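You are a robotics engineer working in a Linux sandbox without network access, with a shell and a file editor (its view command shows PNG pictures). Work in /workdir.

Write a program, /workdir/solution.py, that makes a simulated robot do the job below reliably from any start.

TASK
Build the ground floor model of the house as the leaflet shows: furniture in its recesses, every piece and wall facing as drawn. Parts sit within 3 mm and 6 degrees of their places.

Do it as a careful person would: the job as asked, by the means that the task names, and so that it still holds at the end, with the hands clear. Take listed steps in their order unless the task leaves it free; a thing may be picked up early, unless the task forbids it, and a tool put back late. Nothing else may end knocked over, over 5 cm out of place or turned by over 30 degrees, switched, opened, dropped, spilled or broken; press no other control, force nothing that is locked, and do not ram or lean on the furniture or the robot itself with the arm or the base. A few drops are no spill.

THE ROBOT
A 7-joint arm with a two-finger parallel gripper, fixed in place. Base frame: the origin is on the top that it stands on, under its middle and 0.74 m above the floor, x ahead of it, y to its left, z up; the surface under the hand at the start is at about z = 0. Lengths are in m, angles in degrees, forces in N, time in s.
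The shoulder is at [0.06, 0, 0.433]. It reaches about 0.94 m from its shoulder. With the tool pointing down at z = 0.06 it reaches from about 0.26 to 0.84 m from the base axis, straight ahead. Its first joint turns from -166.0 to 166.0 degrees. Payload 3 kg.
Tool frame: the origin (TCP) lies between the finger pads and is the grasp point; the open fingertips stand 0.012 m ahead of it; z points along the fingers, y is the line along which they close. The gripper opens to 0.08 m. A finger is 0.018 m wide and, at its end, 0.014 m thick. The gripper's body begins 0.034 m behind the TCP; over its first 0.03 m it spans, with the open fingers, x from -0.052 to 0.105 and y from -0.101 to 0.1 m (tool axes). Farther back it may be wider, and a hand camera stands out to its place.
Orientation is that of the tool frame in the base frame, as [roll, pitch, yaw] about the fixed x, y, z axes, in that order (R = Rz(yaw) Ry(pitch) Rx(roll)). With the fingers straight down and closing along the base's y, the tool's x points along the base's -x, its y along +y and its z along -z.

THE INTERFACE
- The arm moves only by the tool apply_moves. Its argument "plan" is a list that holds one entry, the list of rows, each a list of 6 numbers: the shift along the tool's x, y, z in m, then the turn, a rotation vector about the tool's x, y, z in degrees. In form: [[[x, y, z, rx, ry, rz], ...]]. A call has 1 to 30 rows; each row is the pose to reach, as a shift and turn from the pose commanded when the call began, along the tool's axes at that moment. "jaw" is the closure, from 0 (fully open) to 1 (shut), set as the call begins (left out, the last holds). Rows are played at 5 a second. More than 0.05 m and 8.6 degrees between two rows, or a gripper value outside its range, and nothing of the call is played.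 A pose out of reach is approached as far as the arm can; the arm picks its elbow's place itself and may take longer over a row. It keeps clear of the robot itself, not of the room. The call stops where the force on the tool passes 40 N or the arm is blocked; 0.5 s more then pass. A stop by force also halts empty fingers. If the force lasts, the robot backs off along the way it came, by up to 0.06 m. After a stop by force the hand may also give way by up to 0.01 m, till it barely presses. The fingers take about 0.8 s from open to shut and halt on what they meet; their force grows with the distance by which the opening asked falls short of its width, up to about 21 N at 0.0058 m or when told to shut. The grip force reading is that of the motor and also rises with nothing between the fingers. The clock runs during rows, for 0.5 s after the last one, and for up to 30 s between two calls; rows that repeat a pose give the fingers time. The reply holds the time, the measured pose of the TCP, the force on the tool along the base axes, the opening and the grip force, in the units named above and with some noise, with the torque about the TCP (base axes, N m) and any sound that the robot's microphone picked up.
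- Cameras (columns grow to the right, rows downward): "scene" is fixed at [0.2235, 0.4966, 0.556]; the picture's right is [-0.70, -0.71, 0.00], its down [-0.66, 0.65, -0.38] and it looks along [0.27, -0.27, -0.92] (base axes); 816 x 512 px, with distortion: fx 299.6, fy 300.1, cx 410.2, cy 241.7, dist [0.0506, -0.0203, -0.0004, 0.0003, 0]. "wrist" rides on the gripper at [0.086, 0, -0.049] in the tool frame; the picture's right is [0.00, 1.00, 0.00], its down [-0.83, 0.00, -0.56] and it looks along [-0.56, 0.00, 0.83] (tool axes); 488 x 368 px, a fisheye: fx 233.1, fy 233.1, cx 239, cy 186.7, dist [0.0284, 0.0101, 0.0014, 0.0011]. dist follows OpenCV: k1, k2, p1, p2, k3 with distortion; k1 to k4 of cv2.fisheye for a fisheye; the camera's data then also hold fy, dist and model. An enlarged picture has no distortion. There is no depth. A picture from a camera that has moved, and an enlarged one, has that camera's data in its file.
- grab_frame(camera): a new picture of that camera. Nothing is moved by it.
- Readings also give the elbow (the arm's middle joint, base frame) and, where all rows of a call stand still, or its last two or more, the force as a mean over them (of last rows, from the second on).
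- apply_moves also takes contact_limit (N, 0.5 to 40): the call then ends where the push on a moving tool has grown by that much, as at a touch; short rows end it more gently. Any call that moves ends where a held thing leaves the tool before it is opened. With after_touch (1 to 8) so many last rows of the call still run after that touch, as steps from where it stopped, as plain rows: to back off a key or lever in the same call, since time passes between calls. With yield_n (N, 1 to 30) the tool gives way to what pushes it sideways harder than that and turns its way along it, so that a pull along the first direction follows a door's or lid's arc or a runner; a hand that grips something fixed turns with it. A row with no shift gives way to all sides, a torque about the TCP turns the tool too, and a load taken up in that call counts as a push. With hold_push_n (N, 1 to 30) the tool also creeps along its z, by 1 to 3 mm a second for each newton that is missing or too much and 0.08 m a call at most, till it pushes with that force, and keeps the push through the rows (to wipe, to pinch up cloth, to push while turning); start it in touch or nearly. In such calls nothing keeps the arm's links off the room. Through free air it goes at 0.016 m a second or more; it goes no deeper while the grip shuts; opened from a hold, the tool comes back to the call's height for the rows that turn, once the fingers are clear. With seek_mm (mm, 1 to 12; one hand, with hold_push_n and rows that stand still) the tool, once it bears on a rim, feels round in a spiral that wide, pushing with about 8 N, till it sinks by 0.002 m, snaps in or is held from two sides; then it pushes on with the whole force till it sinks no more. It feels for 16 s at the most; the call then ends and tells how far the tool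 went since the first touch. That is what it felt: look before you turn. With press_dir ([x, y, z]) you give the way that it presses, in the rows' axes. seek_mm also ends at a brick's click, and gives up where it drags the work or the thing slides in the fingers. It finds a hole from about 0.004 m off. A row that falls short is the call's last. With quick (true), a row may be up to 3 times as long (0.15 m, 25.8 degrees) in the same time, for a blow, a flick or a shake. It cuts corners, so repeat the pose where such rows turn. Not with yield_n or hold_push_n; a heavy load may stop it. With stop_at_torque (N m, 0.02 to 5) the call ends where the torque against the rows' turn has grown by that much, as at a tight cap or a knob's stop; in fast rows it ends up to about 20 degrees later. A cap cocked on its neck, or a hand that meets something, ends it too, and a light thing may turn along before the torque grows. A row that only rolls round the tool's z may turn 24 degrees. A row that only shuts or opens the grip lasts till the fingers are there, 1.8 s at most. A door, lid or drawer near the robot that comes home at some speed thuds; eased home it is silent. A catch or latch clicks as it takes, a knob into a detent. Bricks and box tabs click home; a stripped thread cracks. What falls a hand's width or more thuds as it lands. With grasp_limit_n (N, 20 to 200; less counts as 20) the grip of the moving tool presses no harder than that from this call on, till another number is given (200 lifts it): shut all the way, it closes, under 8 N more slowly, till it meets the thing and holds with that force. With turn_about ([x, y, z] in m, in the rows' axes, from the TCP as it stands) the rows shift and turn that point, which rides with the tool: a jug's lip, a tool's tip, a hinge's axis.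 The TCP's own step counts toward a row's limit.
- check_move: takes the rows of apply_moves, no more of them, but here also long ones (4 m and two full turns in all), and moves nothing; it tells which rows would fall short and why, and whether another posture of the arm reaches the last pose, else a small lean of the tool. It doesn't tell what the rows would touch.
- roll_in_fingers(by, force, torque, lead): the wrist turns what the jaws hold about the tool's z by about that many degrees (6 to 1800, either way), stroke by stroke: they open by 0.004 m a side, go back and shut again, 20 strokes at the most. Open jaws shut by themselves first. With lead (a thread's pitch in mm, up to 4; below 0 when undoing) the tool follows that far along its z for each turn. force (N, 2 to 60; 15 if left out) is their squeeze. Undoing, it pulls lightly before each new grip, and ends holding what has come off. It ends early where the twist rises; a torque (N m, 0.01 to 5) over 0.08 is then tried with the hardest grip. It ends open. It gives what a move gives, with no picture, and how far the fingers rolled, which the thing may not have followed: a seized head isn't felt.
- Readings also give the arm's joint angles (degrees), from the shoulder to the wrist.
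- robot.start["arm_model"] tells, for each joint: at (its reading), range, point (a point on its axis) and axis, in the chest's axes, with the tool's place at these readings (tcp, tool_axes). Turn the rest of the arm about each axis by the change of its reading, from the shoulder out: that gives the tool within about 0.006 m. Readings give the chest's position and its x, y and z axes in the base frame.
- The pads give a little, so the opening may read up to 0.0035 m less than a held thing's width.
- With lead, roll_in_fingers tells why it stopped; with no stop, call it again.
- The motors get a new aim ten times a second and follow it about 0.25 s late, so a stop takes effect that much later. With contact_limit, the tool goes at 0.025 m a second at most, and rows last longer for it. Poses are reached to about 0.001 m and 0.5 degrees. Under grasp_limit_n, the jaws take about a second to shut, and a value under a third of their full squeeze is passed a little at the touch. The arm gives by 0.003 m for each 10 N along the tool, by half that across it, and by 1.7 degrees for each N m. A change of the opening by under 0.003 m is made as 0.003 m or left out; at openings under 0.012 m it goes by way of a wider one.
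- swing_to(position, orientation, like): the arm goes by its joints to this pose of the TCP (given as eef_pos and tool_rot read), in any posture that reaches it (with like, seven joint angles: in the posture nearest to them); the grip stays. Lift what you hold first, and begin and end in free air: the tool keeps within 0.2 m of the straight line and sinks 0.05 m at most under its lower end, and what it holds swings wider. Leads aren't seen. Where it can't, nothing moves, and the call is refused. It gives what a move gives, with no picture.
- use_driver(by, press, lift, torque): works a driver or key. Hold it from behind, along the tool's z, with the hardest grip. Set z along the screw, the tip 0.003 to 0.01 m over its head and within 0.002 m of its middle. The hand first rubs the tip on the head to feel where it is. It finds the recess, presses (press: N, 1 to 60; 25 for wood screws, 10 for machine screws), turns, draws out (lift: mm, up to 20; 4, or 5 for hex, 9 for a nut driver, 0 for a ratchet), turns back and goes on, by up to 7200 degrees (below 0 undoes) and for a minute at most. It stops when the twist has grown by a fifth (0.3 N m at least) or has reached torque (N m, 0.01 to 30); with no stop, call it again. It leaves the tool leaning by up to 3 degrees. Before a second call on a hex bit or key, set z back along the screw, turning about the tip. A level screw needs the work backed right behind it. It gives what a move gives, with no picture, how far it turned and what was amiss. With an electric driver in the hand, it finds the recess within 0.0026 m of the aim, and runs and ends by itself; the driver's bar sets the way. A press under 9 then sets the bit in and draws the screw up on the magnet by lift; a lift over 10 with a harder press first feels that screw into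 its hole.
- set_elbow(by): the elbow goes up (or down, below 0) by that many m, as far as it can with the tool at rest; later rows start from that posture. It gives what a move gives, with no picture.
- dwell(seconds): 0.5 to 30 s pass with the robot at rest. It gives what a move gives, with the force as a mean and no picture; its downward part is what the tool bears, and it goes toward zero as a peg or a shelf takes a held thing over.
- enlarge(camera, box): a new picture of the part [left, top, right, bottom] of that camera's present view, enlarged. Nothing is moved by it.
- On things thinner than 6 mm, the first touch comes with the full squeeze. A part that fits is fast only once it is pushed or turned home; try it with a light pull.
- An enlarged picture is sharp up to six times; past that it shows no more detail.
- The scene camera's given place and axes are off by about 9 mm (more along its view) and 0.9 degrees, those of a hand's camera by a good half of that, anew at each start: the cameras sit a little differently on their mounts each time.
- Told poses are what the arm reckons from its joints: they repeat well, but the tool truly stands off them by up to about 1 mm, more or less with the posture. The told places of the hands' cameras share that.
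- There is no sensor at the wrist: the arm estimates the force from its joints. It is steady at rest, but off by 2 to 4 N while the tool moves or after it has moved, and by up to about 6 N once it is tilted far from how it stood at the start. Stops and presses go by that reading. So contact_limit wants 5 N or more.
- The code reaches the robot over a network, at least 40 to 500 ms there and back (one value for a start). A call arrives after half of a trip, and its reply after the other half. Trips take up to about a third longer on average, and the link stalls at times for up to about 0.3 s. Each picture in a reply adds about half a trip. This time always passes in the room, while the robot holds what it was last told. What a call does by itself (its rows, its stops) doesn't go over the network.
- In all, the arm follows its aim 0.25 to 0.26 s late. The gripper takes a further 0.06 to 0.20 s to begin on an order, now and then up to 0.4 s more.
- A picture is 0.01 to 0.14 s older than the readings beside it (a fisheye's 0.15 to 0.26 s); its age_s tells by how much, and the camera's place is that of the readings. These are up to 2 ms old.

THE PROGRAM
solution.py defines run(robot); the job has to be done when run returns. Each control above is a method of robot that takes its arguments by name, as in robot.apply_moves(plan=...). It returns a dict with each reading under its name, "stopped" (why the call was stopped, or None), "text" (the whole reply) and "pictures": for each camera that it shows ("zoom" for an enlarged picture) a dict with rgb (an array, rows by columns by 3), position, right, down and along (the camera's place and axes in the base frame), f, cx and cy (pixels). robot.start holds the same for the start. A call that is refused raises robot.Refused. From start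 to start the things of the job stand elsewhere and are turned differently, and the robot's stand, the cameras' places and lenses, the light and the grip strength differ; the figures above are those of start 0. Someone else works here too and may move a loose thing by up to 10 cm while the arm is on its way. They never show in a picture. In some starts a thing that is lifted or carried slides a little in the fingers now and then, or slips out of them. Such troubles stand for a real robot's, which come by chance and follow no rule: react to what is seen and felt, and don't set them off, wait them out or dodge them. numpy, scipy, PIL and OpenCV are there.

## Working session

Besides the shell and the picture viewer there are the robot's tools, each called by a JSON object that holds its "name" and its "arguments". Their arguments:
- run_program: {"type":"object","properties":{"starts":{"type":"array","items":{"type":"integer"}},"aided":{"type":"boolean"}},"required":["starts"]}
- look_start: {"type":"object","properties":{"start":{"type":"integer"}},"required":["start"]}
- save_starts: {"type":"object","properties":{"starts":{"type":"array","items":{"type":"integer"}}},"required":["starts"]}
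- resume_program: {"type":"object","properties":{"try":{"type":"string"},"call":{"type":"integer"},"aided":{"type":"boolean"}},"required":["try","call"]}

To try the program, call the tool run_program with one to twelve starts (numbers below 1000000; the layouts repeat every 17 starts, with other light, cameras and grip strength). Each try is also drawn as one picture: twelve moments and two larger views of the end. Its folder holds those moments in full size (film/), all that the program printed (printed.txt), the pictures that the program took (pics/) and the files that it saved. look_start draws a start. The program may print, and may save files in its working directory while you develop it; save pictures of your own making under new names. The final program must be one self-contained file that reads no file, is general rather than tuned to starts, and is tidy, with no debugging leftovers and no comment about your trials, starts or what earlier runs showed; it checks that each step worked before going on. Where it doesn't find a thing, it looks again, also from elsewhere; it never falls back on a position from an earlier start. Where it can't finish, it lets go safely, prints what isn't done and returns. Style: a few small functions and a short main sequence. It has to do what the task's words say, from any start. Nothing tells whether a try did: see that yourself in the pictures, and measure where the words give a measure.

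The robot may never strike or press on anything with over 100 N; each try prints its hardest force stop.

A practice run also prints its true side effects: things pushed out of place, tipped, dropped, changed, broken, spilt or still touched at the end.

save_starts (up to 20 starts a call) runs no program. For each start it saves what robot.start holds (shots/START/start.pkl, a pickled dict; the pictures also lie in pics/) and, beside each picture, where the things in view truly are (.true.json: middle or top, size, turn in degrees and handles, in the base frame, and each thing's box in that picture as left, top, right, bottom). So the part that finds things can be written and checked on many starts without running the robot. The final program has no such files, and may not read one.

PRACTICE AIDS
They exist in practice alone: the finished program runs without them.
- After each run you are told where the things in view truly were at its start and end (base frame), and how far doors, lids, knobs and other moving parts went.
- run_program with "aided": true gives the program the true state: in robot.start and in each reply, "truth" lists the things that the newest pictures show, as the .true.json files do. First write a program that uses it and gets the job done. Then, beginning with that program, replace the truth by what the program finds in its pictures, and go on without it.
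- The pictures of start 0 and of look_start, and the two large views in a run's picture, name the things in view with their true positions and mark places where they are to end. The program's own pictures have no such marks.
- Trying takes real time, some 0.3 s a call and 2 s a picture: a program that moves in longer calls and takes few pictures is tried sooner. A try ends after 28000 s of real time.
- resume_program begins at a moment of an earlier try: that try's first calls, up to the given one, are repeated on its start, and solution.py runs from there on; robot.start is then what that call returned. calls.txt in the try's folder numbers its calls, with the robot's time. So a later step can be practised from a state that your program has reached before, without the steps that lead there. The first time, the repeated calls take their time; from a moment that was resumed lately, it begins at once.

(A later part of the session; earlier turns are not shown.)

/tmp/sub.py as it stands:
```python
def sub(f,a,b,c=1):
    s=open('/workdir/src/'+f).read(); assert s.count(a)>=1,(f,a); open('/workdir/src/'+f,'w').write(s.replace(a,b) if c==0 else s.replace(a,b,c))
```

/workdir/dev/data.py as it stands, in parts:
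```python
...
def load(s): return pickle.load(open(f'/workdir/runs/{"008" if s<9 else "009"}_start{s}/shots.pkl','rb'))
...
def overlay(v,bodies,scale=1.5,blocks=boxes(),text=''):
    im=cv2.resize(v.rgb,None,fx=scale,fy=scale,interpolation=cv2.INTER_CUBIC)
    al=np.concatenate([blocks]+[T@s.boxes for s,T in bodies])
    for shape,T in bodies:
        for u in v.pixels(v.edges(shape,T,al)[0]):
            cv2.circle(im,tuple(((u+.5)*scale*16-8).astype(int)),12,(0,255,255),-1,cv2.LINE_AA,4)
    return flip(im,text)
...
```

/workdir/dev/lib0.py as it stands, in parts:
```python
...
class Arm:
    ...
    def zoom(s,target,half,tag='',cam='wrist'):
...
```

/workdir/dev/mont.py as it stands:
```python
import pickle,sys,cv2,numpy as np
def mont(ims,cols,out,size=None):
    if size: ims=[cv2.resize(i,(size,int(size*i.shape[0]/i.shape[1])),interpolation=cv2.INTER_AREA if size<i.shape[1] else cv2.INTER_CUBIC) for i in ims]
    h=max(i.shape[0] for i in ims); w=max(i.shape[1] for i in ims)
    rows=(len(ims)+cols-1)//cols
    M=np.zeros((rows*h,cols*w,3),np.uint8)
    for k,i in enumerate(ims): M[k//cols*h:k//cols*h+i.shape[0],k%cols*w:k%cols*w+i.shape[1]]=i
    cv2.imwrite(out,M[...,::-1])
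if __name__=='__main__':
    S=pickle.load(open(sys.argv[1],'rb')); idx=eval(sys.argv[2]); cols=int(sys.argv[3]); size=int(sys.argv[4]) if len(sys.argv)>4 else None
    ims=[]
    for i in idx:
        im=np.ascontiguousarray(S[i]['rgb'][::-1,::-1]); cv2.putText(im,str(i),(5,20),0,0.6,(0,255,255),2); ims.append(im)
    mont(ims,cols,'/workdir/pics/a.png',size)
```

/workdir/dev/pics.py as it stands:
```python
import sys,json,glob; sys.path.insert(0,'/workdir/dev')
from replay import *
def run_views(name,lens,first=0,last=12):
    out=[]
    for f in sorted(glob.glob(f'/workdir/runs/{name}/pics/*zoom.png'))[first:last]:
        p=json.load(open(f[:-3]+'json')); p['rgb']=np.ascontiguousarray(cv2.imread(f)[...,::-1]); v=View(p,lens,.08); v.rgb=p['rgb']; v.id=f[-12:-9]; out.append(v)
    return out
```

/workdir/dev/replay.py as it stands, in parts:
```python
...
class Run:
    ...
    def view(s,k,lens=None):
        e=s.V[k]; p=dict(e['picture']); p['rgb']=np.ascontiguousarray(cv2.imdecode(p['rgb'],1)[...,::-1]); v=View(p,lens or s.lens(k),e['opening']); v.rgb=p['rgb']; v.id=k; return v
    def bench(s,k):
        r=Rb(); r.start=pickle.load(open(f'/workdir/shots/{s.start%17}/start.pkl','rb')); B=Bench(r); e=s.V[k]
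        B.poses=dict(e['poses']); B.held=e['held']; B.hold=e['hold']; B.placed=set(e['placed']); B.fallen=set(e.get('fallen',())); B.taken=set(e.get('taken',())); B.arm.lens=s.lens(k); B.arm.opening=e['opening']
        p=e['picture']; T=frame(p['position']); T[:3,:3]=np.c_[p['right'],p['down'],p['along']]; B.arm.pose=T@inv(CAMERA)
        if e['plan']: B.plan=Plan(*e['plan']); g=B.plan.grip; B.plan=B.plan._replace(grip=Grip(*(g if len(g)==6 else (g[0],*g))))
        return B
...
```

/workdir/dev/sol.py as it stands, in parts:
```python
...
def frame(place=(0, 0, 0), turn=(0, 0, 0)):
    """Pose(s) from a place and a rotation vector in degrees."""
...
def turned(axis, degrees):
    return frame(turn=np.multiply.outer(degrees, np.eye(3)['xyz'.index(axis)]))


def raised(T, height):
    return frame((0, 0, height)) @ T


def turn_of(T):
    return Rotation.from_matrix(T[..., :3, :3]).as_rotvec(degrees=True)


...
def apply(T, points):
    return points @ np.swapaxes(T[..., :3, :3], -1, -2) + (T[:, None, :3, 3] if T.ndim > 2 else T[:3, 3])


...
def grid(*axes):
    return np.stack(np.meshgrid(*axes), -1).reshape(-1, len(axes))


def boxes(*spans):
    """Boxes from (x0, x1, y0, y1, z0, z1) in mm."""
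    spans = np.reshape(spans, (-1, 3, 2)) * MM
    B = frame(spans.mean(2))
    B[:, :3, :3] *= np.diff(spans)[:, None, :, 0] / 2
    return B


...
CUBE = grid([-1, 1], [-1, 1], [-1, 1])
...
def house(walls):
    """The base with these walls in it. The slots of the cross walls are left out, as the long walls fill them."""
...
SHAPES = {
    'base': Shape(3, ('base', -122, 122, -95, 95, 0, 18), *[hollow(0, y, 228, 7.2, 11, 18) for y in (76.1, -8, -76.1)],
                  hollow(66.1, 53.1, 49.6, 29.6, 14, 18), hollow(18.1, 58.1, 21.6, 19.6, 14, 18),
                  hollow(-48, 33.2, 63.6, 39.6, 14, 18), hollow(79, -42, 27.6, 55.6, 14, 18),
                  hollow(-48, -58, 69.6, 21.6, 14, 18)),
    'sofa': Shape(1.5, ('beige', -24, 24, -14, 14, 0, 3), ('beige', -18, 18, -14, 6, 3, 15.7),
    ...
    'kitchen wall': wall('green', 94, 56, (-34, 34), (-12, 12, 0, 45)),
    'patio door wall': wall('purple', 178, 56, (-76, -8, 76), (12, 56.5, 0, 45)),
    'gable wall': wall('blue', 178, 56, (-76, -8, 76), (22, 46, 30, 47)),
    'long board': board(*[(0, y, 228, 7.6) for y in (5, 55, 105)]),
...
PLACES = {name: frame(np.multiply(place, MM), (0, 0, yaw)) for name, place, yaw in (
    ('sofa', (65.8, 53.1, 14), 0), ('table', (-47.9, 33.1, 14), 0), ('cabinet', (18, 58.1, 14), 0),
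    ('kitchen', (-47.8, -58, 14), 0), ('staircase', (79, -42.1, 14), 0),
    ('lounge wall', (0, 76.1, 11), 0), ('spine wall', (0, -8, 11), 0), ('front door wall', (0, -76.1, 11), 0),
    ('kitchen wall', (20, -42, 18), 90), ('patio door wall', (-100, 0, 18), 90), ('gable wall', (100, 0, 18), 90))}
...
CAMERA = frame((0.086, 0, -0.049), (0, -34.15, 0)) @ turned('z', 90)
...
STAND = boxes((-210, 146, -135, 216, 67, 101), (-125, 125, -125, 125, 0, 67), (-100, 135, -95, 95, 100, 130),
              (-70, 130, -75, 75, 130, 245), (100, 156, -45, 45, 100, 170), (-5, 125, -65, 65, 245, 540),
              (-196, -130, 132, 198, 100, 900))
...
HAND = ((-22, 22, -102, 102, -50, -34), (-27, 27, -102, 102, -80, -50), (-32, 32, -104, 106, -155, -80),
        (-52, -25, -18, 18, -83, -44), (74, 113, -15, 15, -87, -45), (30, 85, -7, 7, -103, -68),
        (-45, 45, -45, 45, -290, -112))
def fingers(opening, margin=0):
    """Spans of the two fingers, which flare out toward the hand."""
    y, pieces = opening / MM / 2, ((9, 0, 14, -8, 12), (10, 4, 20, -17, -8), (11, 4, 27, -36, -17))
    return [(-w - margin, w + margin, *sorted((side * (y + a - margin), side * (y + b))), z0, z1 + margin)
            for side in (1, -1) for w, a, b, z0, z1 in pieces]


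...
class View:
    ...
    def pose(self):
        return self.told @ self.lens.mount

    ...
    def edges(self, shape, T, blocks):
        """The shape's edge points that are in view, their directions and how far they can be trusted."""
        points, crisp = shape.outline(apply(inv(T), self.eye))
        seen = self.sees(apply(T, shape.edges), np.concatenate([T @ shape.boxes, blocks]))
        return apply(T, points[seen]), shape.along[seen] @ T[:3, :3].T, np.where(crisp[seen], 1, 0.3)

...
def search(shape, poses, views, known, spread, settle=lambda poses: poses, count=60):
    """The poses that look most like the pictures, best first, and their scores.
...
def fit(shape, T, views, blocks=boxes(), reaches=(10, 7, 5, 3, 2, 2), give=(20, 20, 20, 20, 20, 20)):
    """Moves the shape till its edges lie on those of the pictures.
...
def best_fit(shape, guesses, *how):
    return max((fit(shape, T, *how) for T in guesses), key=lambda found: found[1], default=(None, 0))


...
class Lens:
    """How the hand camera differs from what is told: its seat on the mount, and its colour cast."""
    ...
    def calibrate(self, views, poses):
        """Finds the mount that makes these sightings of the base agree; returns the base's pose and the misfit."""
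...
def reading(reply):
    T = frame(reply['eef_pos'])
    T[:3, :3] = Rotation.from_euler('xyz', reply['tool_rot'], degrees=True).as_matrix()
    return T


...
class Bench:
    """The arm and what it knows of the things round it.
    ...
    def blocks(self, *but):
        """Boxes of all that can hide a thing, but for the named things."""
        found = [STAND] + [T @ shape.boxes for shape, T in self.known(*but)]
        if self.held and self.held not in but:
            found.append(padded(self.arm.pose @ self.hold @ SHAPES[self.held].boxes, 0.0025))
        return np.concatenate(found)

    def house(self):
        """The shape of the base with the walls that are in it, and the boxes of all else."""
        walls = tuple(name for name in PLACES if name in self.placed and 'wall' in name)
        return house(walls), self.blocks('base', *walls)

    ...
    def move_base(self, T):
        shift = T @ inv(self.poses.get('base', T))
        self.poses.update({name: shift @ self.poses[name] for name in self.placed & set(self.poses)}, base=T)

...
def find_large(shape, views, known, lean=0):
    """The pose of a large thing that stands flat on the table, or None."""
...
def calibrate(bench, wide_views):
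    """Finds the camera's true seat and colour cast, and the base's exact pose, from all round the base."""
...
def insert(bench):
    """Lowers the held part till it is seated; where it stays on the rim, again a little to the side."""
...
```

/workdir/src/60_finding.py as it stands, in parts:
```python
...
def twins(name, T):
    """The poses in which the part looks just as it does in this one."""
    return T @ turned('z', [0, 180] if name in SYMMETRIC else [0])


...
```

View /workdir/pics/a.png

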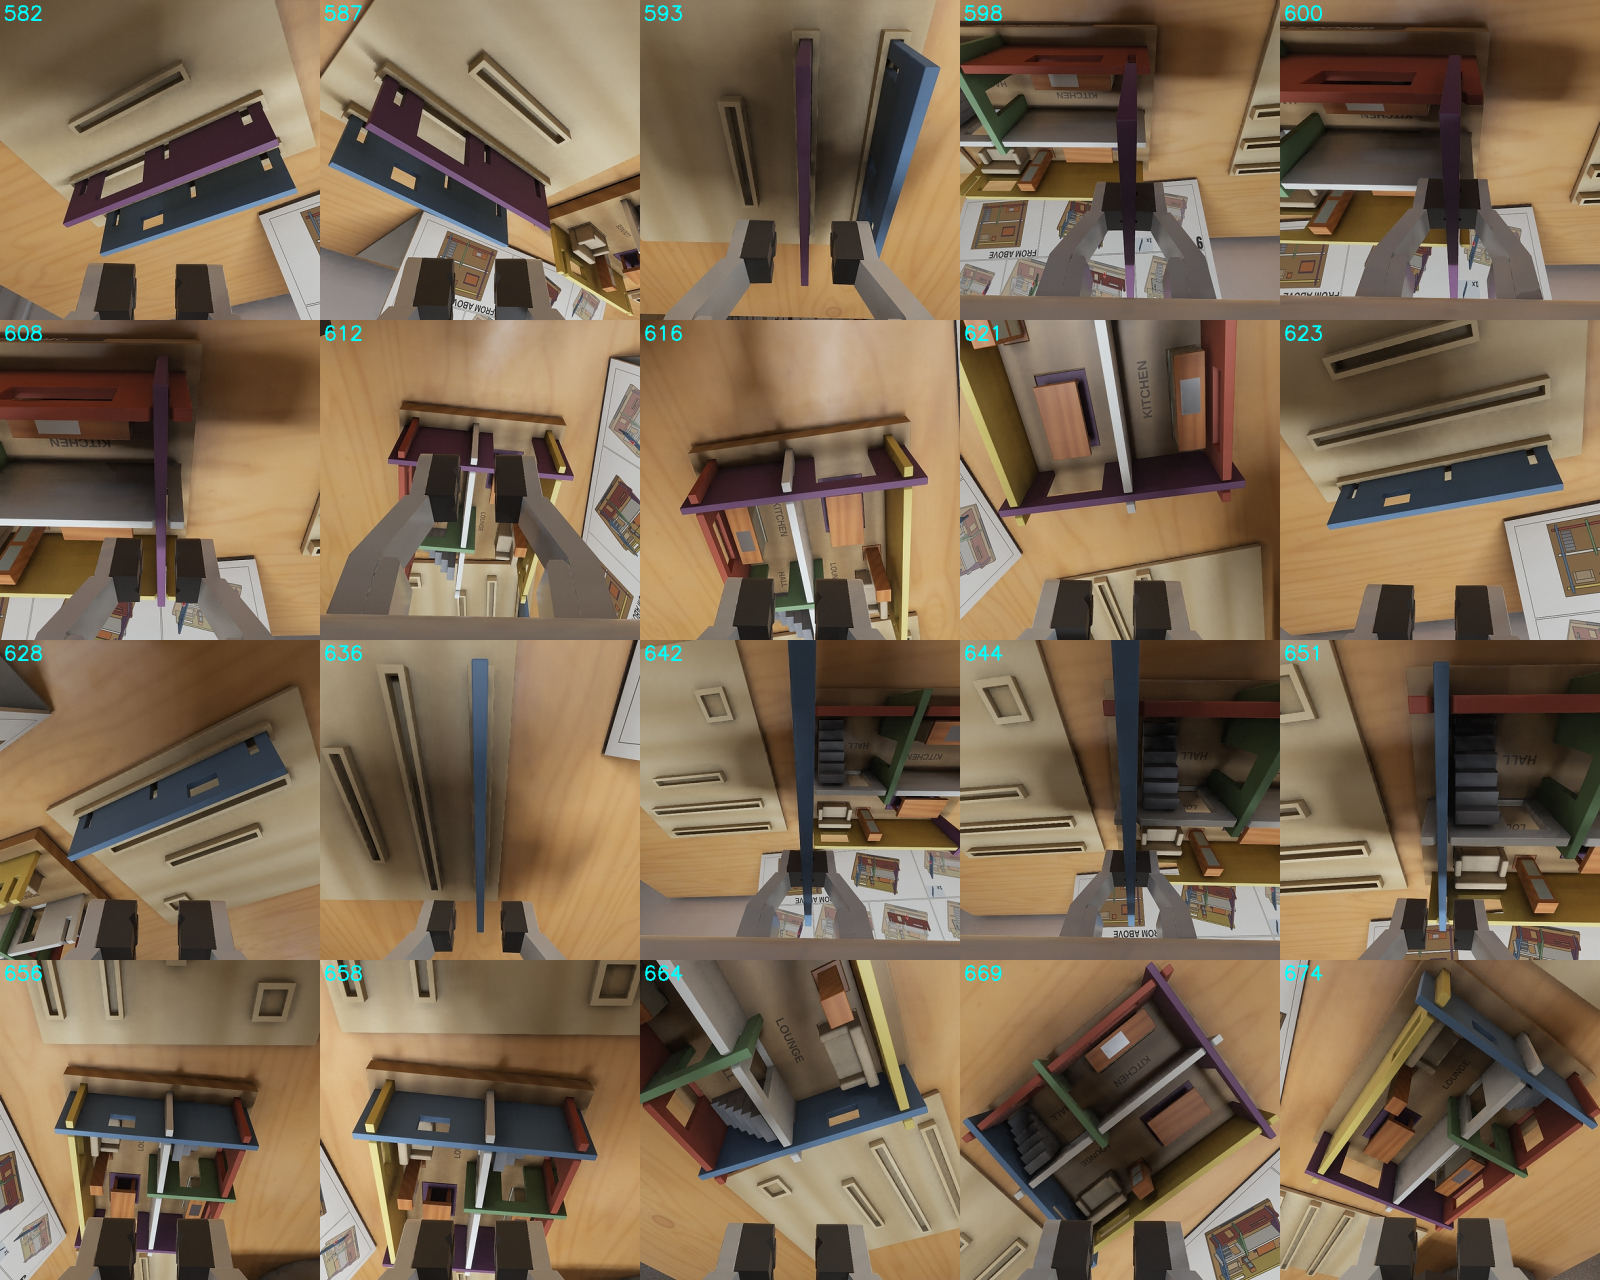

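```bash
cd /workdir && cat > /tmp/s70.py <<'E'
import sys,time; sys.path.insert(0,'/workdir/dev')
from pics import *
def calib(vs,base):
    class A: pass
    B=Bench.__new__(Bench); B.arm=A(); B.arm.lens=vs[0].lens; B.poses={'base':base}; B.placed=set(); B.held=None
    near=iter(vs[8:12]); B.look=lambda *a,**k: next(near); calibrate(B,vs[1:8]); return B
name='027_start70'; L=Lens(); vs=run_views(name,L,0,12)
base=find_large(SHAPES['base'],vs[:1],[]); B=calib(vs,base); base0=B.poses['base']
allv={v.id:v for v in run_views(name,L,-40,None)}
print(list(allv))
def hand(v,op): v.hand=v.told@inv(CAMERA)@boxes(HAND[0],*fingers(op,.6))
order=list(PLACES)
for part,ids in (('patio door wall',('608','612')),('gable wall',('651','656')),('patio door wall',('616','621'))):
    views=[allv[i] for i in ids]
    for v in views: hand(v,.013)
    B.poses={'base':base0}; B.placed=set(order[:order.index(part)])
    for n in order[:order.index(part)+1]: B.poses[n]=base0@PLACES[n]
    sh,bl=B.house(); T,q=best_fit(sh,base0@frame(grid(*[[0,-.006,.006]]*2,[0])),views,bl,(14,10,7,5,3,2),(5,5,.5,.1,.1,2)); print('house',q,(inv(base0)@T)[:3,3]*1000,turn_of(inv(base0)@T))
    B.move_base(T); B.poses[part]=T@PLACES[part]
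    base=fit(SHAPES['base'],T,views,B.blocks('base'),(7,5,3,2,2),(3,3,.5,.1,.1,1)); print(' base',base[1],((inv(T)@base[0])[:3,3]*1000).round(1),turn_of(inv(T)@base[0]).round(2)); base=base[0]
    P=B.poses[part]; shape=SHAPES[part]
    for g in [P]+[raised(P,.0035)@turned('y',l) for l in (-2,2)]:
        F,q=fit(shape,g,views,B.blocks(part),(10,7,5,3,2,2),(2,)*6); off=inv(base@PLACES[part])@F; c=apply(shape.hull[0],CUBE)
        print('  ',part,round(q,2),(off[:3,3]*1000).round(1),turn_of(off).round(2),'rise',((apply(off,c)-c)[:,2].max()*1000).round(1))
E
python3 /tmp/s70.py
```

```text
['490', '492', '496', '500', '503', '508', '513', '515', '524', '526', '531', '536', '544', '549', '551', '560', '565', '567', '572', '577', '582', '587', '593', '598', '600', '608', '612', '616', '621', '623', '628', '636', '642', '644', '651', '656', '658', '664', '669', '674']
house 0.6322247537622236 [ 2.275  0.287 -0.266] [-0.093  0.057 -0.1  ]
 base 0.6240919267490225 [-2.3  0.2 -0.4] [ 0.   -0.02  0.11]
   patio door wall 0.8 [ 0.1 -2.1 -2. ] [ 0.28 -0.06  0.03] rise -1.9
   patio door wall 0.72 [ 0.5 -2.2 -0.3] [ 0.21 -1.34  0.02] rise 1.8
   patio door wall 0.8 [ 0.1 -2.2 -1.9] [0.25 0.   0.03] rise -1.9
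house 0.6230088884507687 [-1.741  1.364  1.157] [-0.133  0.108  0.081]
 base 0.6419081231847245 [ 1.2 -0.5  0.2] [ 0.02  0.03 -0.07]
   gable wall 0.66 [ 0.2  2.2 -2.5] [-0.76  1.47  0.95] rise -0.1
   gable wall 0.4 [1.8 1.4 1. ] [-1.65 -1.02  1.26] rise 2.7
   gable wall 0.67 [ 0.1  2.5 -2.4] [-0.37  1.7   1.13] rise 0.2
house 0.7728197764705874 [ 0.51   0.206 -0.178] [-0.084 -0.003 -0.061]
 base 0.7129777404433415 [ 0.1 -0.1 -0.2] [-0.   -0.01  0.09]
   patio door wall 0.83 [ 0.5 -0.4  0.2] [-0.22  0.14 -0.15] rise 0.4
   patio door wall 0.83 [ 0.5 -0.4  0.2] [-0.21  0.13 -0.15] rise 0.4
   patio door wall 0.83 [ 0.5 -0.4  0.2] [-0.22  0.15 -0.15] rise 0.5
```

```bash
cd /workdir && cat >> /tmp/s70.py <<'E'
print('mount',(L.mount[:3,3]*1000).round(1),turn_of(L.mount).round(2))
ims=[]
for part,ids in (('patio door wall',('608','612','616')),('gable wall',('651','656','658'))):
  for i in ids:
    v=allv[i]; hand(v,.013); B.poses={'base':base0}; B.placed=set(order[:order.index(part)+1])
    for n in order[:order.index(part)+1]: B.poses[n]=base0@PLACES[n]
    sh,bl=B.house(); T,q=best_fit(sh,base0@frame(grid(*[[0,-.006,.006]]*2,[0])),[v],bl,(14,10,7,5,3,2)); print(i,'house',round(q,2),((inv(base0)@T)[:3,3]*1000).round(1),turn_of(inv(base0)@T).round(2),'f',round(v.f),'in cam',(v.pose[:3,:3].T@(T[:3,3]-base0[:3,3])*1000).round(1))
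    ims.append(cv2.resize(overlay(v,[(sh,base0)],1.5,text=i),(520,520),interpolation=cv2.INTER_AREA))
from mont import mont
mont(ims,3,'pics/a.png')
E
python3 /tmp/s70.py | tail -7; grep -n -E "^(5[4-6][0-9]) " runs/027_start70/calls.txt | cut -c1-120 | sed -n 10,22p
```

```text
mount [ 1.8 -0.1 -0.2] [ 0.27 -0.37 -0.53]
608 house 0.8 [ 2.2  0.5 -0.5] [-0.16  0.19 -0.  ] f 363 in cam [-2.2  0.1  0.7]
612 house 0.83 [ 0.3  0.1 -1. ] [-0.    0.1   0.04] f 384 in cam [ 0.1 -0.1  1. ]
616 house 0.79 [ 0.6  0.1 -0.4] [-0.18  0.09 -0.02] f 454 in cam [0.2 0.3 0.7]
651 house 0.7 [1.5 1.3 1.2] [-0.43  0.06 -0.31] f 289 in cam [-1.5  1.8 -0.3]
656 house 0.81 [-1.1  1.1  1.8] [-0.58  0.33  0.09] f 453 in cam [-1.2  1.9 -0.7]
658 house 0.8 [-0.7  1.4  1.6] [-0.54  0.3   0.07] f 454 in cam [-1.5  1.4 -0.9]
549:549 1687.4 s apply_moves
550:550 1689.9 s apply_moves
551:551 1690.2 s enlarge
552:552 1695.7 s apply_moves
553:553 1697.2 s swing_to
554:554 1698.4 s dwell
555:555 1698.7 s enlarge
556:556 1703.2 s apply_moves
557:557 1704.5 s swing_to
558:558 1705.7 s dwell
559:559 1706.0 s enlarge
560:560 1713.2 s apply_moves
561:561 1718.6 s apply_moves
```

View /workdir/pics/a.png

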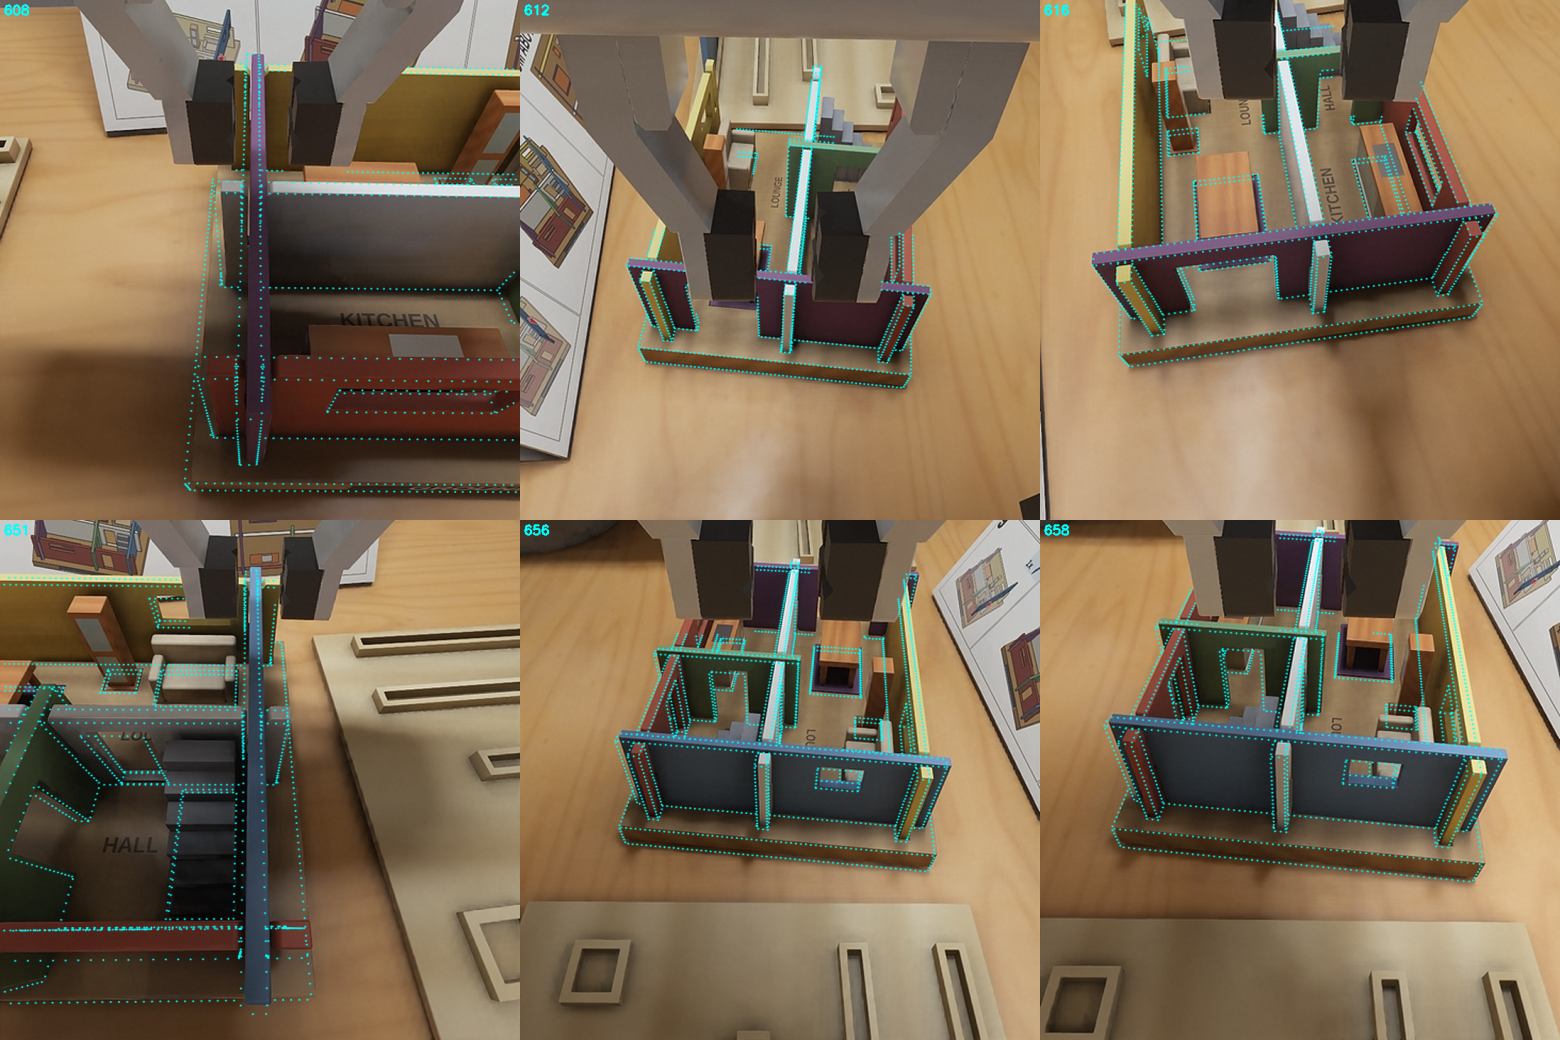

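```bash
cd /workdir && python3 - <<'E'
import sys; sys.path.insert(0,'dev')
import cv2,numpy as np,glob
from mont import mont
fs=sorted(glob.glob('runs/027_start70/pics/*zoom.png'))
print(len(fs),[f[-12:-9] for f in fs])
ims=[]
for f in fs[44:92]:
    im=np.ascontiguousarray(cv2.imread(f)[...,::-1]); cv2.putText(im,f[-12:-9],(5,40),0,1.4,(0,255,255),3); ims.append(cv2.resize(im,(200,200),interpolation=cv2.INTER_AREA))
mont(ims,8,'pics/a.png')
E
```

```text
140 ['005', '008', '010', '013', '018', '023', '028', '033', '038', '047', '050', '056', '059', '065', '070', '076', '079', '085', '091', '094', '096', '103', '108', '114', '121', '126', '134', '136', '146', '152', '162', '164', '172', '175', '184', '187', '193', '201', '207', '217', '221', '223', '228', '233', '235', '241', '249', '256', '258', '263', '265', '267', '273', '277', '284', '289', '291', '295', '300', '308', '313', '316', '321', '324', '326', '332', '334', '339', '341', '346', '349', '356', '363', '365', '375', '377', '380', '385', '394', '397', '399', '401', '405', '412', '414', '422', '424', '429', '434', '437', '443', '449', '451', '460', '462', '464', '469', '475', '480', '482', '490', '492', '496', '500', '503', '508', '513', '515', '524', '526', '531', '536', '544', '549', '551', '560', '565', '567', '572', '577', '582', '587', '593', '598', '600', '608', '612', '616', '621', '623', '628', '636', '642', '644', '651', '656', '658', '664', '669', '674']
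```

View /workdir/pics/a.png

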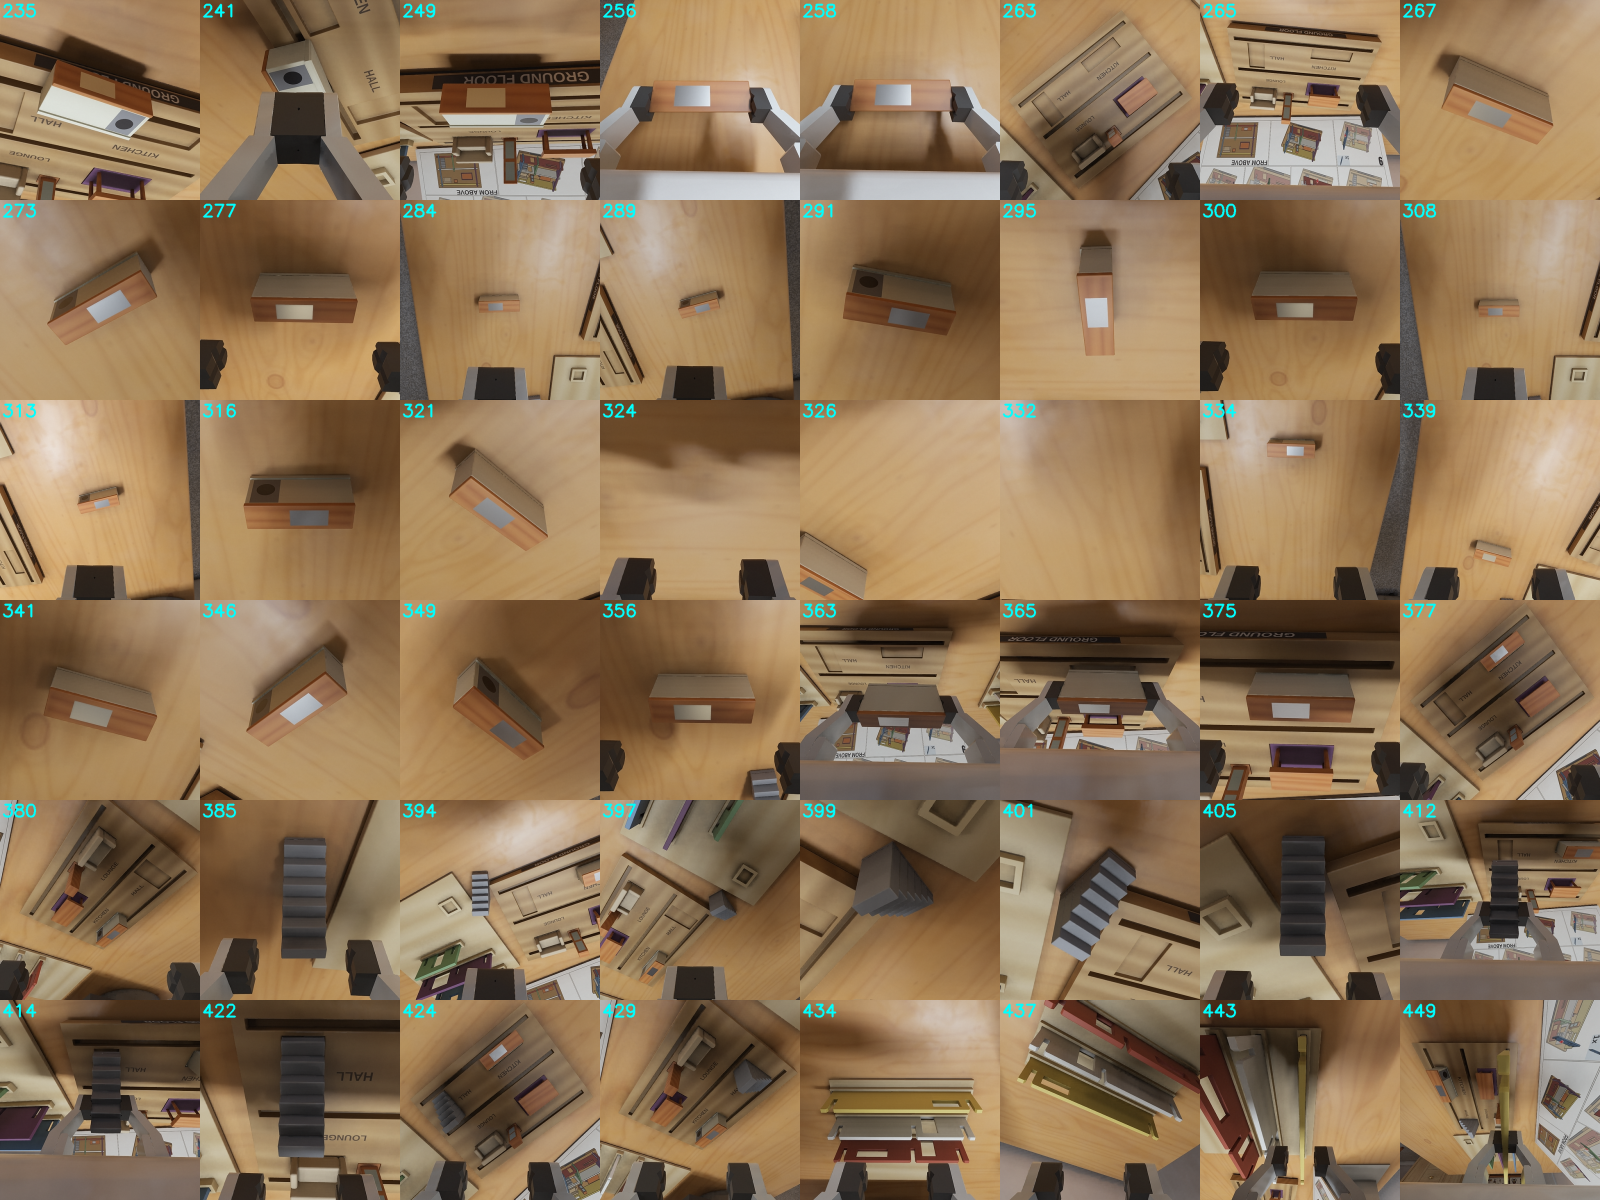

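```bash
cd /workdir && cat /tmp/sub.py && python3 - <<'E'
import sys; sys.path.insert(0,'/tmp')
from sub import sub
sub('60_finding',"""    poses = search(shape, poses, views, known, (13, 13, 0, 0, 0, 5))[0]
    blocks = np.concatenate([STAND] + [T @ other.boxes for other, T in known])
    guesses = [*poses[:4], *poses[0] @ frame(grid(np.arange(-0.04, 0.041, 0.008), [0], [0]))] if len(poses) else []
    T, quality = best_fit(shape, guesses, views, blocks, (7, 5, 3, 2, 2), (10, 10, 2, 1, 0.3, 3))
    return T if quality > 0.35 else None
""","""    poses, scores = search(shape, poses, views, known, (13, 13, 0, 0, 0, 5))
    blocks, readings = np.concatenate([STAND] + [T @ other.boxes for other, T in known]), [(0, None)]
    for pose, score, shifts in zip(poses, scores, (np.arange(-0.04, 0.041, 0.008), [0], [0], [0])):
        for guess in pose @ frame(grid(shifts, [0], [0])):
            T, quality = fit(shape, guess, views, blocks, (7, 5, 3, 2, 2), (10, 10, 2, 1, 0.3, 3))
            edges_found = quality * sum(len(view.edges(shape, T, blocks)[0]) for view in views)
            readings.append((score * edges_found * (quality > 0.35), T))
    return max(readings, key=lambda reading: reading[0])[1]
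""")
E
grep -n "def find_large" -A14 src/60_finding.py; grep -l "set_down\|final=False\|park" runs/02[0-5]*/log.txt | head -3; cat dev/hook_log.py
```

```text
def sub(f,a,b,c=1):
    s=open('/workdir/src/'+f).read(); assert s.count(a)>=1,(f,a); open('/workdir/src/'+f,'w').write(s.replace(a,b) if c==0 else s.replace(a,b,c))
20:def find_large(shape, views, known, lean=0):
21-    """The pose of a large thing that stands flat on the table, or None."""
22-    poses = combined(frame(spots(0.025)), turned('z', np.arange(0, 360, 10)), turned('x', lean))
23-    poses = search(shape, poses, views, known, (13, 13, 0, 0, 0, 5))[0]
24-    blocks = np.concatenate([STAND] + [T @ other.boxes for other, T in known])
25-    guesses = [*poses[:4], *poses[0] @ frame(grid(np.arange(-0.04, 0.041, 0.008), [0], [0]))] if len(poses) else []
26-    T, quality = best_fit(shape, guesses, views, blocks, (7, 5, 3, 2, 2), (10, 10, 2, 1, 0.3, 3))
27-    return T if quality > 0.35 else None
28-
29-
30-def find_base(bench):
31-    first = bearing_of(bench.poses['base'][:3, 3]) if 'base' in bench.poses else 35
32-    for turn in (0, -30, 30, -70, 70, -110):
33-        view = overlook(bench, 0.45, first + turn)
34-        T = find_large(bench.house()[0], [view], [])


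# ======== development hook
import pickle, time, sys, traceback, re, resource
np.set_printoptions(suppress=True, linewidth=200, precision=2)
LOG = dict(views=[], events=[])
_G = globals(); _B = [None]; _TR = [None]; _F = open('log.txt', 'w')
def log(*a): print(*a, file=_F, flush=True)
def dd(A, B):
    d = inv(A) @ B; return np.r_[d[:3, 3] * 1000, turn_of(d)].round(1)
def _name(shape): return next((n for n, s in SHAPES.items() if s is shape), 'rack')
_vi = View.__init__
def _view(self, picture, lens, opening):
    _vi(self, picture, lens, opening); self.id = len(LOG['views'])
    p = dict(picture); p['rgb'] = cv2.imencode('.jpg', picture['rgb'][..., ::-1], [1, 97])[1]; b = _B[0]
    LOG['views'].append(dict(picture=p, opening=opening, mount=lens.mount.copy(), cast=lens.cast.copy(), poses=dict(b.poses), held=b.held, hold=b.hold, plan=b.plan and b.plan.grip and tuple(b.plan._replace(grip=tuple(b.plan.grip))), placed=set(b.placed), fallen=set(b.fallen), taken=set(b.taken), truth=_TR[0], why=sys._getframe(3).f_code.co_name))
View.__init__ = _view
_bi = Bench.__init__
def _bench(self, robot): _B[0] = self; _bi(self, robot)
Bench.__init__ = _bench
def wrap(name, after=None, before=None):
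    f = _G[name]
    def g(*a, **k):
        if before: before(*a, **k)
        t = time.process_time()
        try: r = f(*a, **k)
        except Trouble as e:
            log('  !!', name, e); raise
        if after: after(r, time.process_time() - t, *a, **k)
        return r
    _G[name] = g
def _fit(r, t, shape, T, views, *a, **k):
    who = sys._getframe(2).f_code.co_name.replace('fit_held', 'sight')
    if who in ('approach', 'sight', 'is_seated', 'review'): log('    fit', who, _name(shape), 'v', [v.id for v in views], 'q %.2f' % r[1], dd(T, r[0]))
wrap('fit', _fit)
wrap('recognise', lambda r, t, b, n, v: log('  recognise', n, [x.id for x in v], '%.2f %.2f' % r[1:], (apply(r[0], SHAPES[n].middle) * 1000).round(1), 'yaw %.1f tilt %.1f' % (heading_of(r[0]), np.degrees(np.arccos(min(1, r[0][2, 2]))))))
wrap('find_large', lambda r, t, s, *a: log('  large', _name(s), None if r is None else ((r[:3, 3] * 1000).round(1), round(heading_of(r), 1))))
wrap('calibrate', lambda r, t, b, v: log('  mount', dd(np.eye(4), b.arm.lens.mount), 'cast', b.arm.lens.cast, 'base', dd(np.eye(4), b.poses['base'])))
def _tilt(T): return round(np.degrees(np.arccos(np.clip(-T[2, 2], -1, 1))))
wrap('plan_for', lambda p, t, b, n: log('  plan', n, 'NONE') if not p.grip else log('  plan', n, 'final' if p.final else 'PARK', 'c%.1f' % p.cost, 'tilt', _tilt(b.poses[n] @ p.grip.pose), _tilt(b.poses['base'] @ p.goal @ p.grip.pose), 'w%.1f o%.1f a%d' % (p.grip.width * 1e3, p.grip.opening * 1e3, p.grip.area * 1e6), (p.grip.pose[:3, 3] * 1e3).round(), 'in', (p.way_in * 1e3).round(), 'up', (p.way_up * 1e3).round(), '%.0fs' % t))
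wrap('install', lambda r, t, b, n: log('==', n, r, 'cpu %.0f' % t), lambda b, n: log('>>', n, 'call', _N[0], 'real %.0f' % (time.time() - _T0)))
wrap('is_seated', lambda r, t, b, n, v: log('  seated', r) if n in b.taken else None)
wrap('steer', lambda r, t, b, g, p: log('    steer', dd(g @ b.hold @ frame(p), b.arm.pose @ b.hold @ frame(p))))
for _n in ('check', 'take', 'put', 'locate', 'survey', 'empty_hand', 'make_room'): wrap(_n)
wrap('review', lambda r, t, b: log('  review: missing', missing(b)))
wrap('find_again', lambda r, t, b, n, p: log('  find_again', n, r, (p * 1e3).round(), 'cpu %.0f' % t))
_N = [0]; _T0 = time.time(); CAP = 3600
class Spy:
    def __init__(self, robot): self.r = robot; self.start = robot.start; self.Refused = robot.Refused
    def __getattr__(self, n):
        f = getattr(self.r, n)
        def g(**k):
            if time.time() - _T0 > CAP: raise RuntimeError('dev time cap')
            r = f(**k); _N[0] += 1; b = _B[0]; _TR[0] = r.get('truth', _TR[0])
            if n not in ('enlarge', 'check_move'):
                opts = {a: v for a, v in k.items() if a not in ('plan', 'position', 'orientation', 'like')}
                tail = ' '.join(l for l in r['text'].split('\n') if not re.match(r'(time|eef_pos|tool_rot|force|mean force|ft_torque|grip_width|finger_force|joint|elbow|chest)', l)).replace('the force on the tool changed by as much as was asked; the commanded pose now lies on the row\'s line, as far along as the tool got', 'touch').strip(); tail = re.sub(r'stops so far: \d+, the hardest at \d+ N ?', '', tail); odd = r.get('stopped') or tail
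                if odd or (n == 'apply_moves' and opts):
                    rel = dd(b.poses['base'] @ b.plan.goal, reading(r) @ b.arm.trim @ b.hold) if b.held else ''
                    log('    #%d' % _N[0], n, opts, 'F', r.get('force'), 'w%.1f' % (r['grip_width'] * 1e3), rel, tail[:90], '' if tail else r.get('stopped') or '')
                LOG['events'].append((_N[0], n, opts, r['text']))
            return r
        return g
_run = run
def run(robot):
    t = time.time()
    try: _run(Spy(robot))
    except Exception: log(traceback.format_exc()); print(traceback.format_exc()[-600:])
    finally:
        log('real %.0f cpu %.0f mem %d' % (time.time() - t, time.process_time(), resource.getrusage(0).ru_maxrss // 1024))
        pickle.dump(LOG, open('log.pkl', 'wb'))
def _bf(r, t, shape, G, views, *a, **k):
    who = sys._getframe(2).f_code.co_name
    if who in ('fit_held', 'is_seated', 'review'): log('    fit best', who, _name(shape), 'v', [v.id for v in views], 'q %.2f' % r[1], dd(G[len(G) // 2 if who == 'fit_held' else 0], r[0]))
wrap('best_fit', _bf)Traceback (most recent call last):
  File "<stdin>", line 3, in <module>
  File "/tmp/sub.py", line 2, in sub
    s=open('/workdir/src/'+f).read(); assert s.count(a)>=1,(f,a); open('/workdir/src/'+f,'w').write(s.replace(a,b) if c==0 else s.replace(a,b,c))
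      ~~~~^^^^^^^^^^^^^^^^^^^
FileNotFoundError: [Errno 2] No such file or directory: '/workdir/src/60_finding'
```

```bash
cd /workdir && python3 - <<'E'
import sys; sys.path.insert(0,'/tmp')
from sub import sub
sub('60_finding.py',"""    poses = search(shape, poses, views, known, (13, 13, 0, 0, 0, 5))[0]
    blocks = np.concatenate([STAND] + [T @ other.boxes for other, T in known])
    guesses = [*poses[:4], *poses[0] @ frame(grid(np.arange(-0.04, 0.041, 0.008), [0], [0]))] if len(poses) else []
    T, quality = best_fit(shape, guesses, views, blocks, (7, 5, 3, 2, 2), (10, 10, 2, 1, 0.3, 3))
    return T if quality > 0.35 else None
""","""    poses, scores = search(shape, poses, views, known, (13, 13, 0, 0, 0, 5))
    blocks, readings = np.concatenate([STAND] + [T @ other.boxes for other, T in known]), [(0, None)]
    for pose, score, shifts in zip(poses, scores, (np.arange(-0.04, 0.041, 0.008), [0], [0], [0])):
        for guess in pose @ frame(grid(shifts, [0], [0])):
            T, quality = fit(shape, guess, views, blocks, (7, 5, 3, 2, 2), (10, 10, 2, 1, 0.3, 3))
            edges_found = quality * sum(len(view.edges(shape, T, blocks)[0]) for view in views)
            readings.append((score * edges_found * (quality > 0.35), T))
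    return max(readings, key=lambda reading: reading[0])[1]
""")
E
./build; cat > /tmp/se.py <<'E'
import sys,re,copy; sys.path.insert(0,'/workdir/dev')
from replay import *
def aligned(bench,view,give):
    base,view=bench.poses['base'],copy.copy(view)
    seen=fit(SHAPES['base'],base,[view],bench.blocks('base'),(7,5,3,2,2),give)[0]
    view.told=base@inv(seen)@view.told
    return view
def measure(bench,name,views,give):
    shape,T=SHAPES[name],bench.poses[name]; base=bench.poses['base']
    if give is None: base=fit(SHAPES['base'],base,views,bench.blocks('base'),(7,5,3,2,2),(3,3,.5,.1,.1,1))[0]
    else: views=[aligned(bench,v,give) for v in views]
    guesses=[T]+[raised(T,.0035)@turned('y',l) for l in (-2,2) if 'wall' in name]
    T,q=best_fit(shape,guesses,views,bench.blocks(name),(10,7,5,3,2,2),(2,)*6)
    off,corners=inv(twins(name,base@PLACES[name]))@T,apply(shape.hull[0],CUBE); off=off[norm(turn_of(off),axis=1).argmin()]
    rise=(apply(off,corners)-corners)[:,2].max()*('wall' in name)
    return q,norm(off[:3,3])*1000,rise*1000,norm(turn_of(off))
if __name__=='__main__':
  out=[]
  for d in sorted(glob.glob('runs/02[3-5]*'))[int(sys.argv[1])::2]:
    R=Run(d[5:])
    for m in re.finditer(r'fit best is_seated (.*) v \[(.*)\] q.*\n(?:  seated (\w+))?',R.text):
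        name,ids=m[1],[int(i) for i in m[2].split(',')]
        B=R.bench(ids[-1])
        if name not in B.poses: continue
        if norm(B.poses[name][:3,3]-(B.poses['base']@PLACES[name])[:3,3])>.02: continue
        views=[R.view(i) for i in ids]
        out.append((d[5:],name,ids,m[3],[measure(B,name,views,g) for g in (None,(3,3,.5,.1,.1,1),(2,2,1.5,.1,.1,.5))]))
  pickle.dump(out,open(f'/tmp/se{sys.argv[1]}.pkl','wb'))
E
(OMP_NUM_THREADS=1 timeout 560 python3 /tmp/se.py 0 & OMP_NUM_THREADS=1 timeout 560 python3 /tmp/se.py 1; wait); python3 - <<'E'
import pickle,numpy as np
np.set_printoptions(suppress=True,precision=2,linewidth=200)
o=pickle.load(open('/tmp/se0.pkl','rb'))+pickle.load(open('/tmp/se1.pkl','rb'))
M=np.array([x[4] for x in o]); ok=np.array([x[3]=='True' for x in o]); print(len(o),ok.sum())
for j in range(3): print(j,np.percentile(M[ok,j],[1,50,90,99,100],axis=0).T)
for x in o:
    m=np.array(x[4])
    if x[3]!='True' or m[:,1:3].max()>2.2: print(x[:4],m.ravel())
E
```

```text
537 520
0 [[ 0.52  0.77  0.83  0.87  0.9 ]
 [ 0.25  0.89  1.55  2.59  3.07]
 [-0.64  0.    0.43  1.16  3.88]
 [ 0.08  0.49  1.51  2.86  3.91]]
1 [[ 0.54  0.77  0.84  0.87  0.9 ]
 [ 0.2   0.91  1.53  2.31  3.23]
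 [-0.84  0.    0.54  1.01  4.12]
 [ 0.09  0.52  1.61  2.9   3.09]]
2 [[ 0.54  0.77  0.83  0.86  0.9 ]
 [ 0.18  0.92  1.53  2.28  3.3 ]
 [-0.89  0.    0.55  1.24  5.06]
 [ 0.09  0.52  1.59  2.99  3.2 ]]
('024_start15', 'lounge wall', [68, 69], 'False') [0.75 4.32 7.36 4.86 0.73 4.25 7.42 5.11 0.72 4.33 7.43 5.04]
('024_start15', 'lounge wall', [109, 110], 'True') [ 0.42  2.67 -0.14  1.75  0.42  2.15 -0.19  1.31  0.42  2.14 -0.34  1.17]
('024_start15', 'cabinet', [138, 139], 'True') [ 0.7   3.05 -0.    1.88  0.73  2.51 -0.    1.29  0.73  2.19 -0.    1.23]
('024_start15', 'lounge wall', [138, 139], 'False') [0.63 1.49 2.6  1.67 0.61 1.64 3.06 2.14 0.61 1.51 3.15 2.06]
('024_start15', 'patio door wall', [138, 139], 'False') [0.75 1.43 1.42 0.22 0.77 1.34 2.42 0.75 0.75 2.38 3.25 0.59]
('024_start15', 'sofa', [138, 139], 'True') [ 0.46  2.82 -0.    0.63  0.48  3.23 -0.    0.99  0.48  2.85 -0.    0.91]
('024_start15', 'table', [138, 139], 'True') [ 0.79  2.43 -0.    0.5   0.77  2.69 -0.    1.46  0.77  2.43 -0.    1.38]
('024_start3', 'lounge wall', [50, 51, 52], 'False') [ 0.5   6.3   7.45  9.91  0.52  5.45  6.02 10.43  0.51  5.48  6.06 10.45]
('024_start3', 'spine wall', [119, 120], 'False') [0.69 4.04 6.18 1.09 0.68 1.89 2.74 0.49 0.68 1.94 2.79 0.49]
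('024_start8', 'sofa', [73, 74], 'False') [0.72 2.67 0.   3.42 0.73 2.86 0.   3.04 0.73 2.88 0.   3.04]
('024_start8', 'sofa', [126, 127], 'True') [0.72 2.42 0.   2.83 0.71 2.24 0.   2.97 0.71 2.03 0.   3.03]
('025_start14', 'sofa', [148, 149], 'True') [0.77 3.07 0.   1.22 0.74 1.72 0.   1.61 0.73 1.75 0.   1.64]
('025_start3', 'spine wall', [101, 102], 'False') [0.66 2.02 3.57 1.03 0.66 2.84 4.46 1.02 0.66 2.89 4.54 1.  ]
('025_start3', 'sofa', [113, 114], 'True') [0.64 2.17 0.   2.06 0.64 2.25 0.   1.98 0.64 2.27 0.   1.96]
('025_start3', 'spine wall', [113, 114], 'True') [0.68 2.63 3.88 0.84 0.68 2.93 4.12 0.84 0.68 3.3  5.06 1.05]
('025_start3', 'staircase', [113, 114], 'True') [0.67 2.15 0.   0.89 0.66 2.29 0.   0.79 0.66 2.31 0.   0.79]
('025_start9', 'lounge wall', [49, 50], 'False') [ 0.81  8.06  8.86 16.92  0.78  7.97  8.79 16.74  0.78  8.14  8.8  16.86]
('023_start58', 'sofa', [103, 104], 'True') [0.7  3.02 0.   3.91 0.73 1.72 0.   2.59 0.73 1.69 0.   2.63]
('023_start58', 'staircase', [103, 104], 'True') [0.73 2.15 0.   1.07 0.72 2.31 0.   1.26 0.72 2.28 0.   1.25]
('024_start2', 'sofa', [26], 'True') [0.66 2.27 0.   1.69 0.66 2.3  0.   1.65 0.66 2.11 0.   1.63]
('024_start2', 'kitchen', [42], 'False') [0.72 6.77 0.   3.41 0.48 7.6  0.   1.46 0.48 7.68 0.   1.45]
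('024_start2', 'kitchen', [43, 44], 'False') [0.36 1.2  0.   1.88 0.37 1.27 0.   1.96 0.37 1.32 0.   1.96]
('024_start2', 'front door wall', [88, 89], 'False') [0.79 3.17 6.37 1.74 0.79 2.99 5.69 1.51 0.79 3.01 5.77 1.55]
('024_start2', 'front door wall', [90, 91, 92], 'False') [0.73 3.8  7.17 1.79 0.74 3.85 7.04 1.68 0.73 3.85 7.06 1.7 ]
('024_start2', 'lounge wall', [117, 118], 'False') [0.41 3.78 5.09 1.61 0.4  3.72 5.09 1.61 0.4  3.7  5.06 1.59]
('024_start2', 'lounge wall', [119, 120, 121, 122, 123], 'False') [0.54 8.31 8.63 7.06 0.55 8.38 8.85 7.22 0.55 8.34 8.84 7.21]
('024_start2', 'kitchen wall', [177, 178], 'False') [0.8  1.35 0.55 0.4  0.74 4.3  4.86 1.47 0.79 4.25 4.98 1.24]
('025_start12', 'spine wall', [109, 110], 'True') [0.83 2.21 0.13 2.07 0.83 2.58 0.81 2.14 0.82 2.59 0.79 2.1 ]
('025_start16', 'sofa', [28], 'False') [0.68 2.9  0.   0.35 0.69 2.97 0.   0.33 0.68 2.9  0.   0.32]
('025_start16', 'gable wall', [147, 148], 'False') [0.79 4.43 4.7  0.67 0.8  4.31 6.   1.25 0.78 4.16 7.37 2.25]
```

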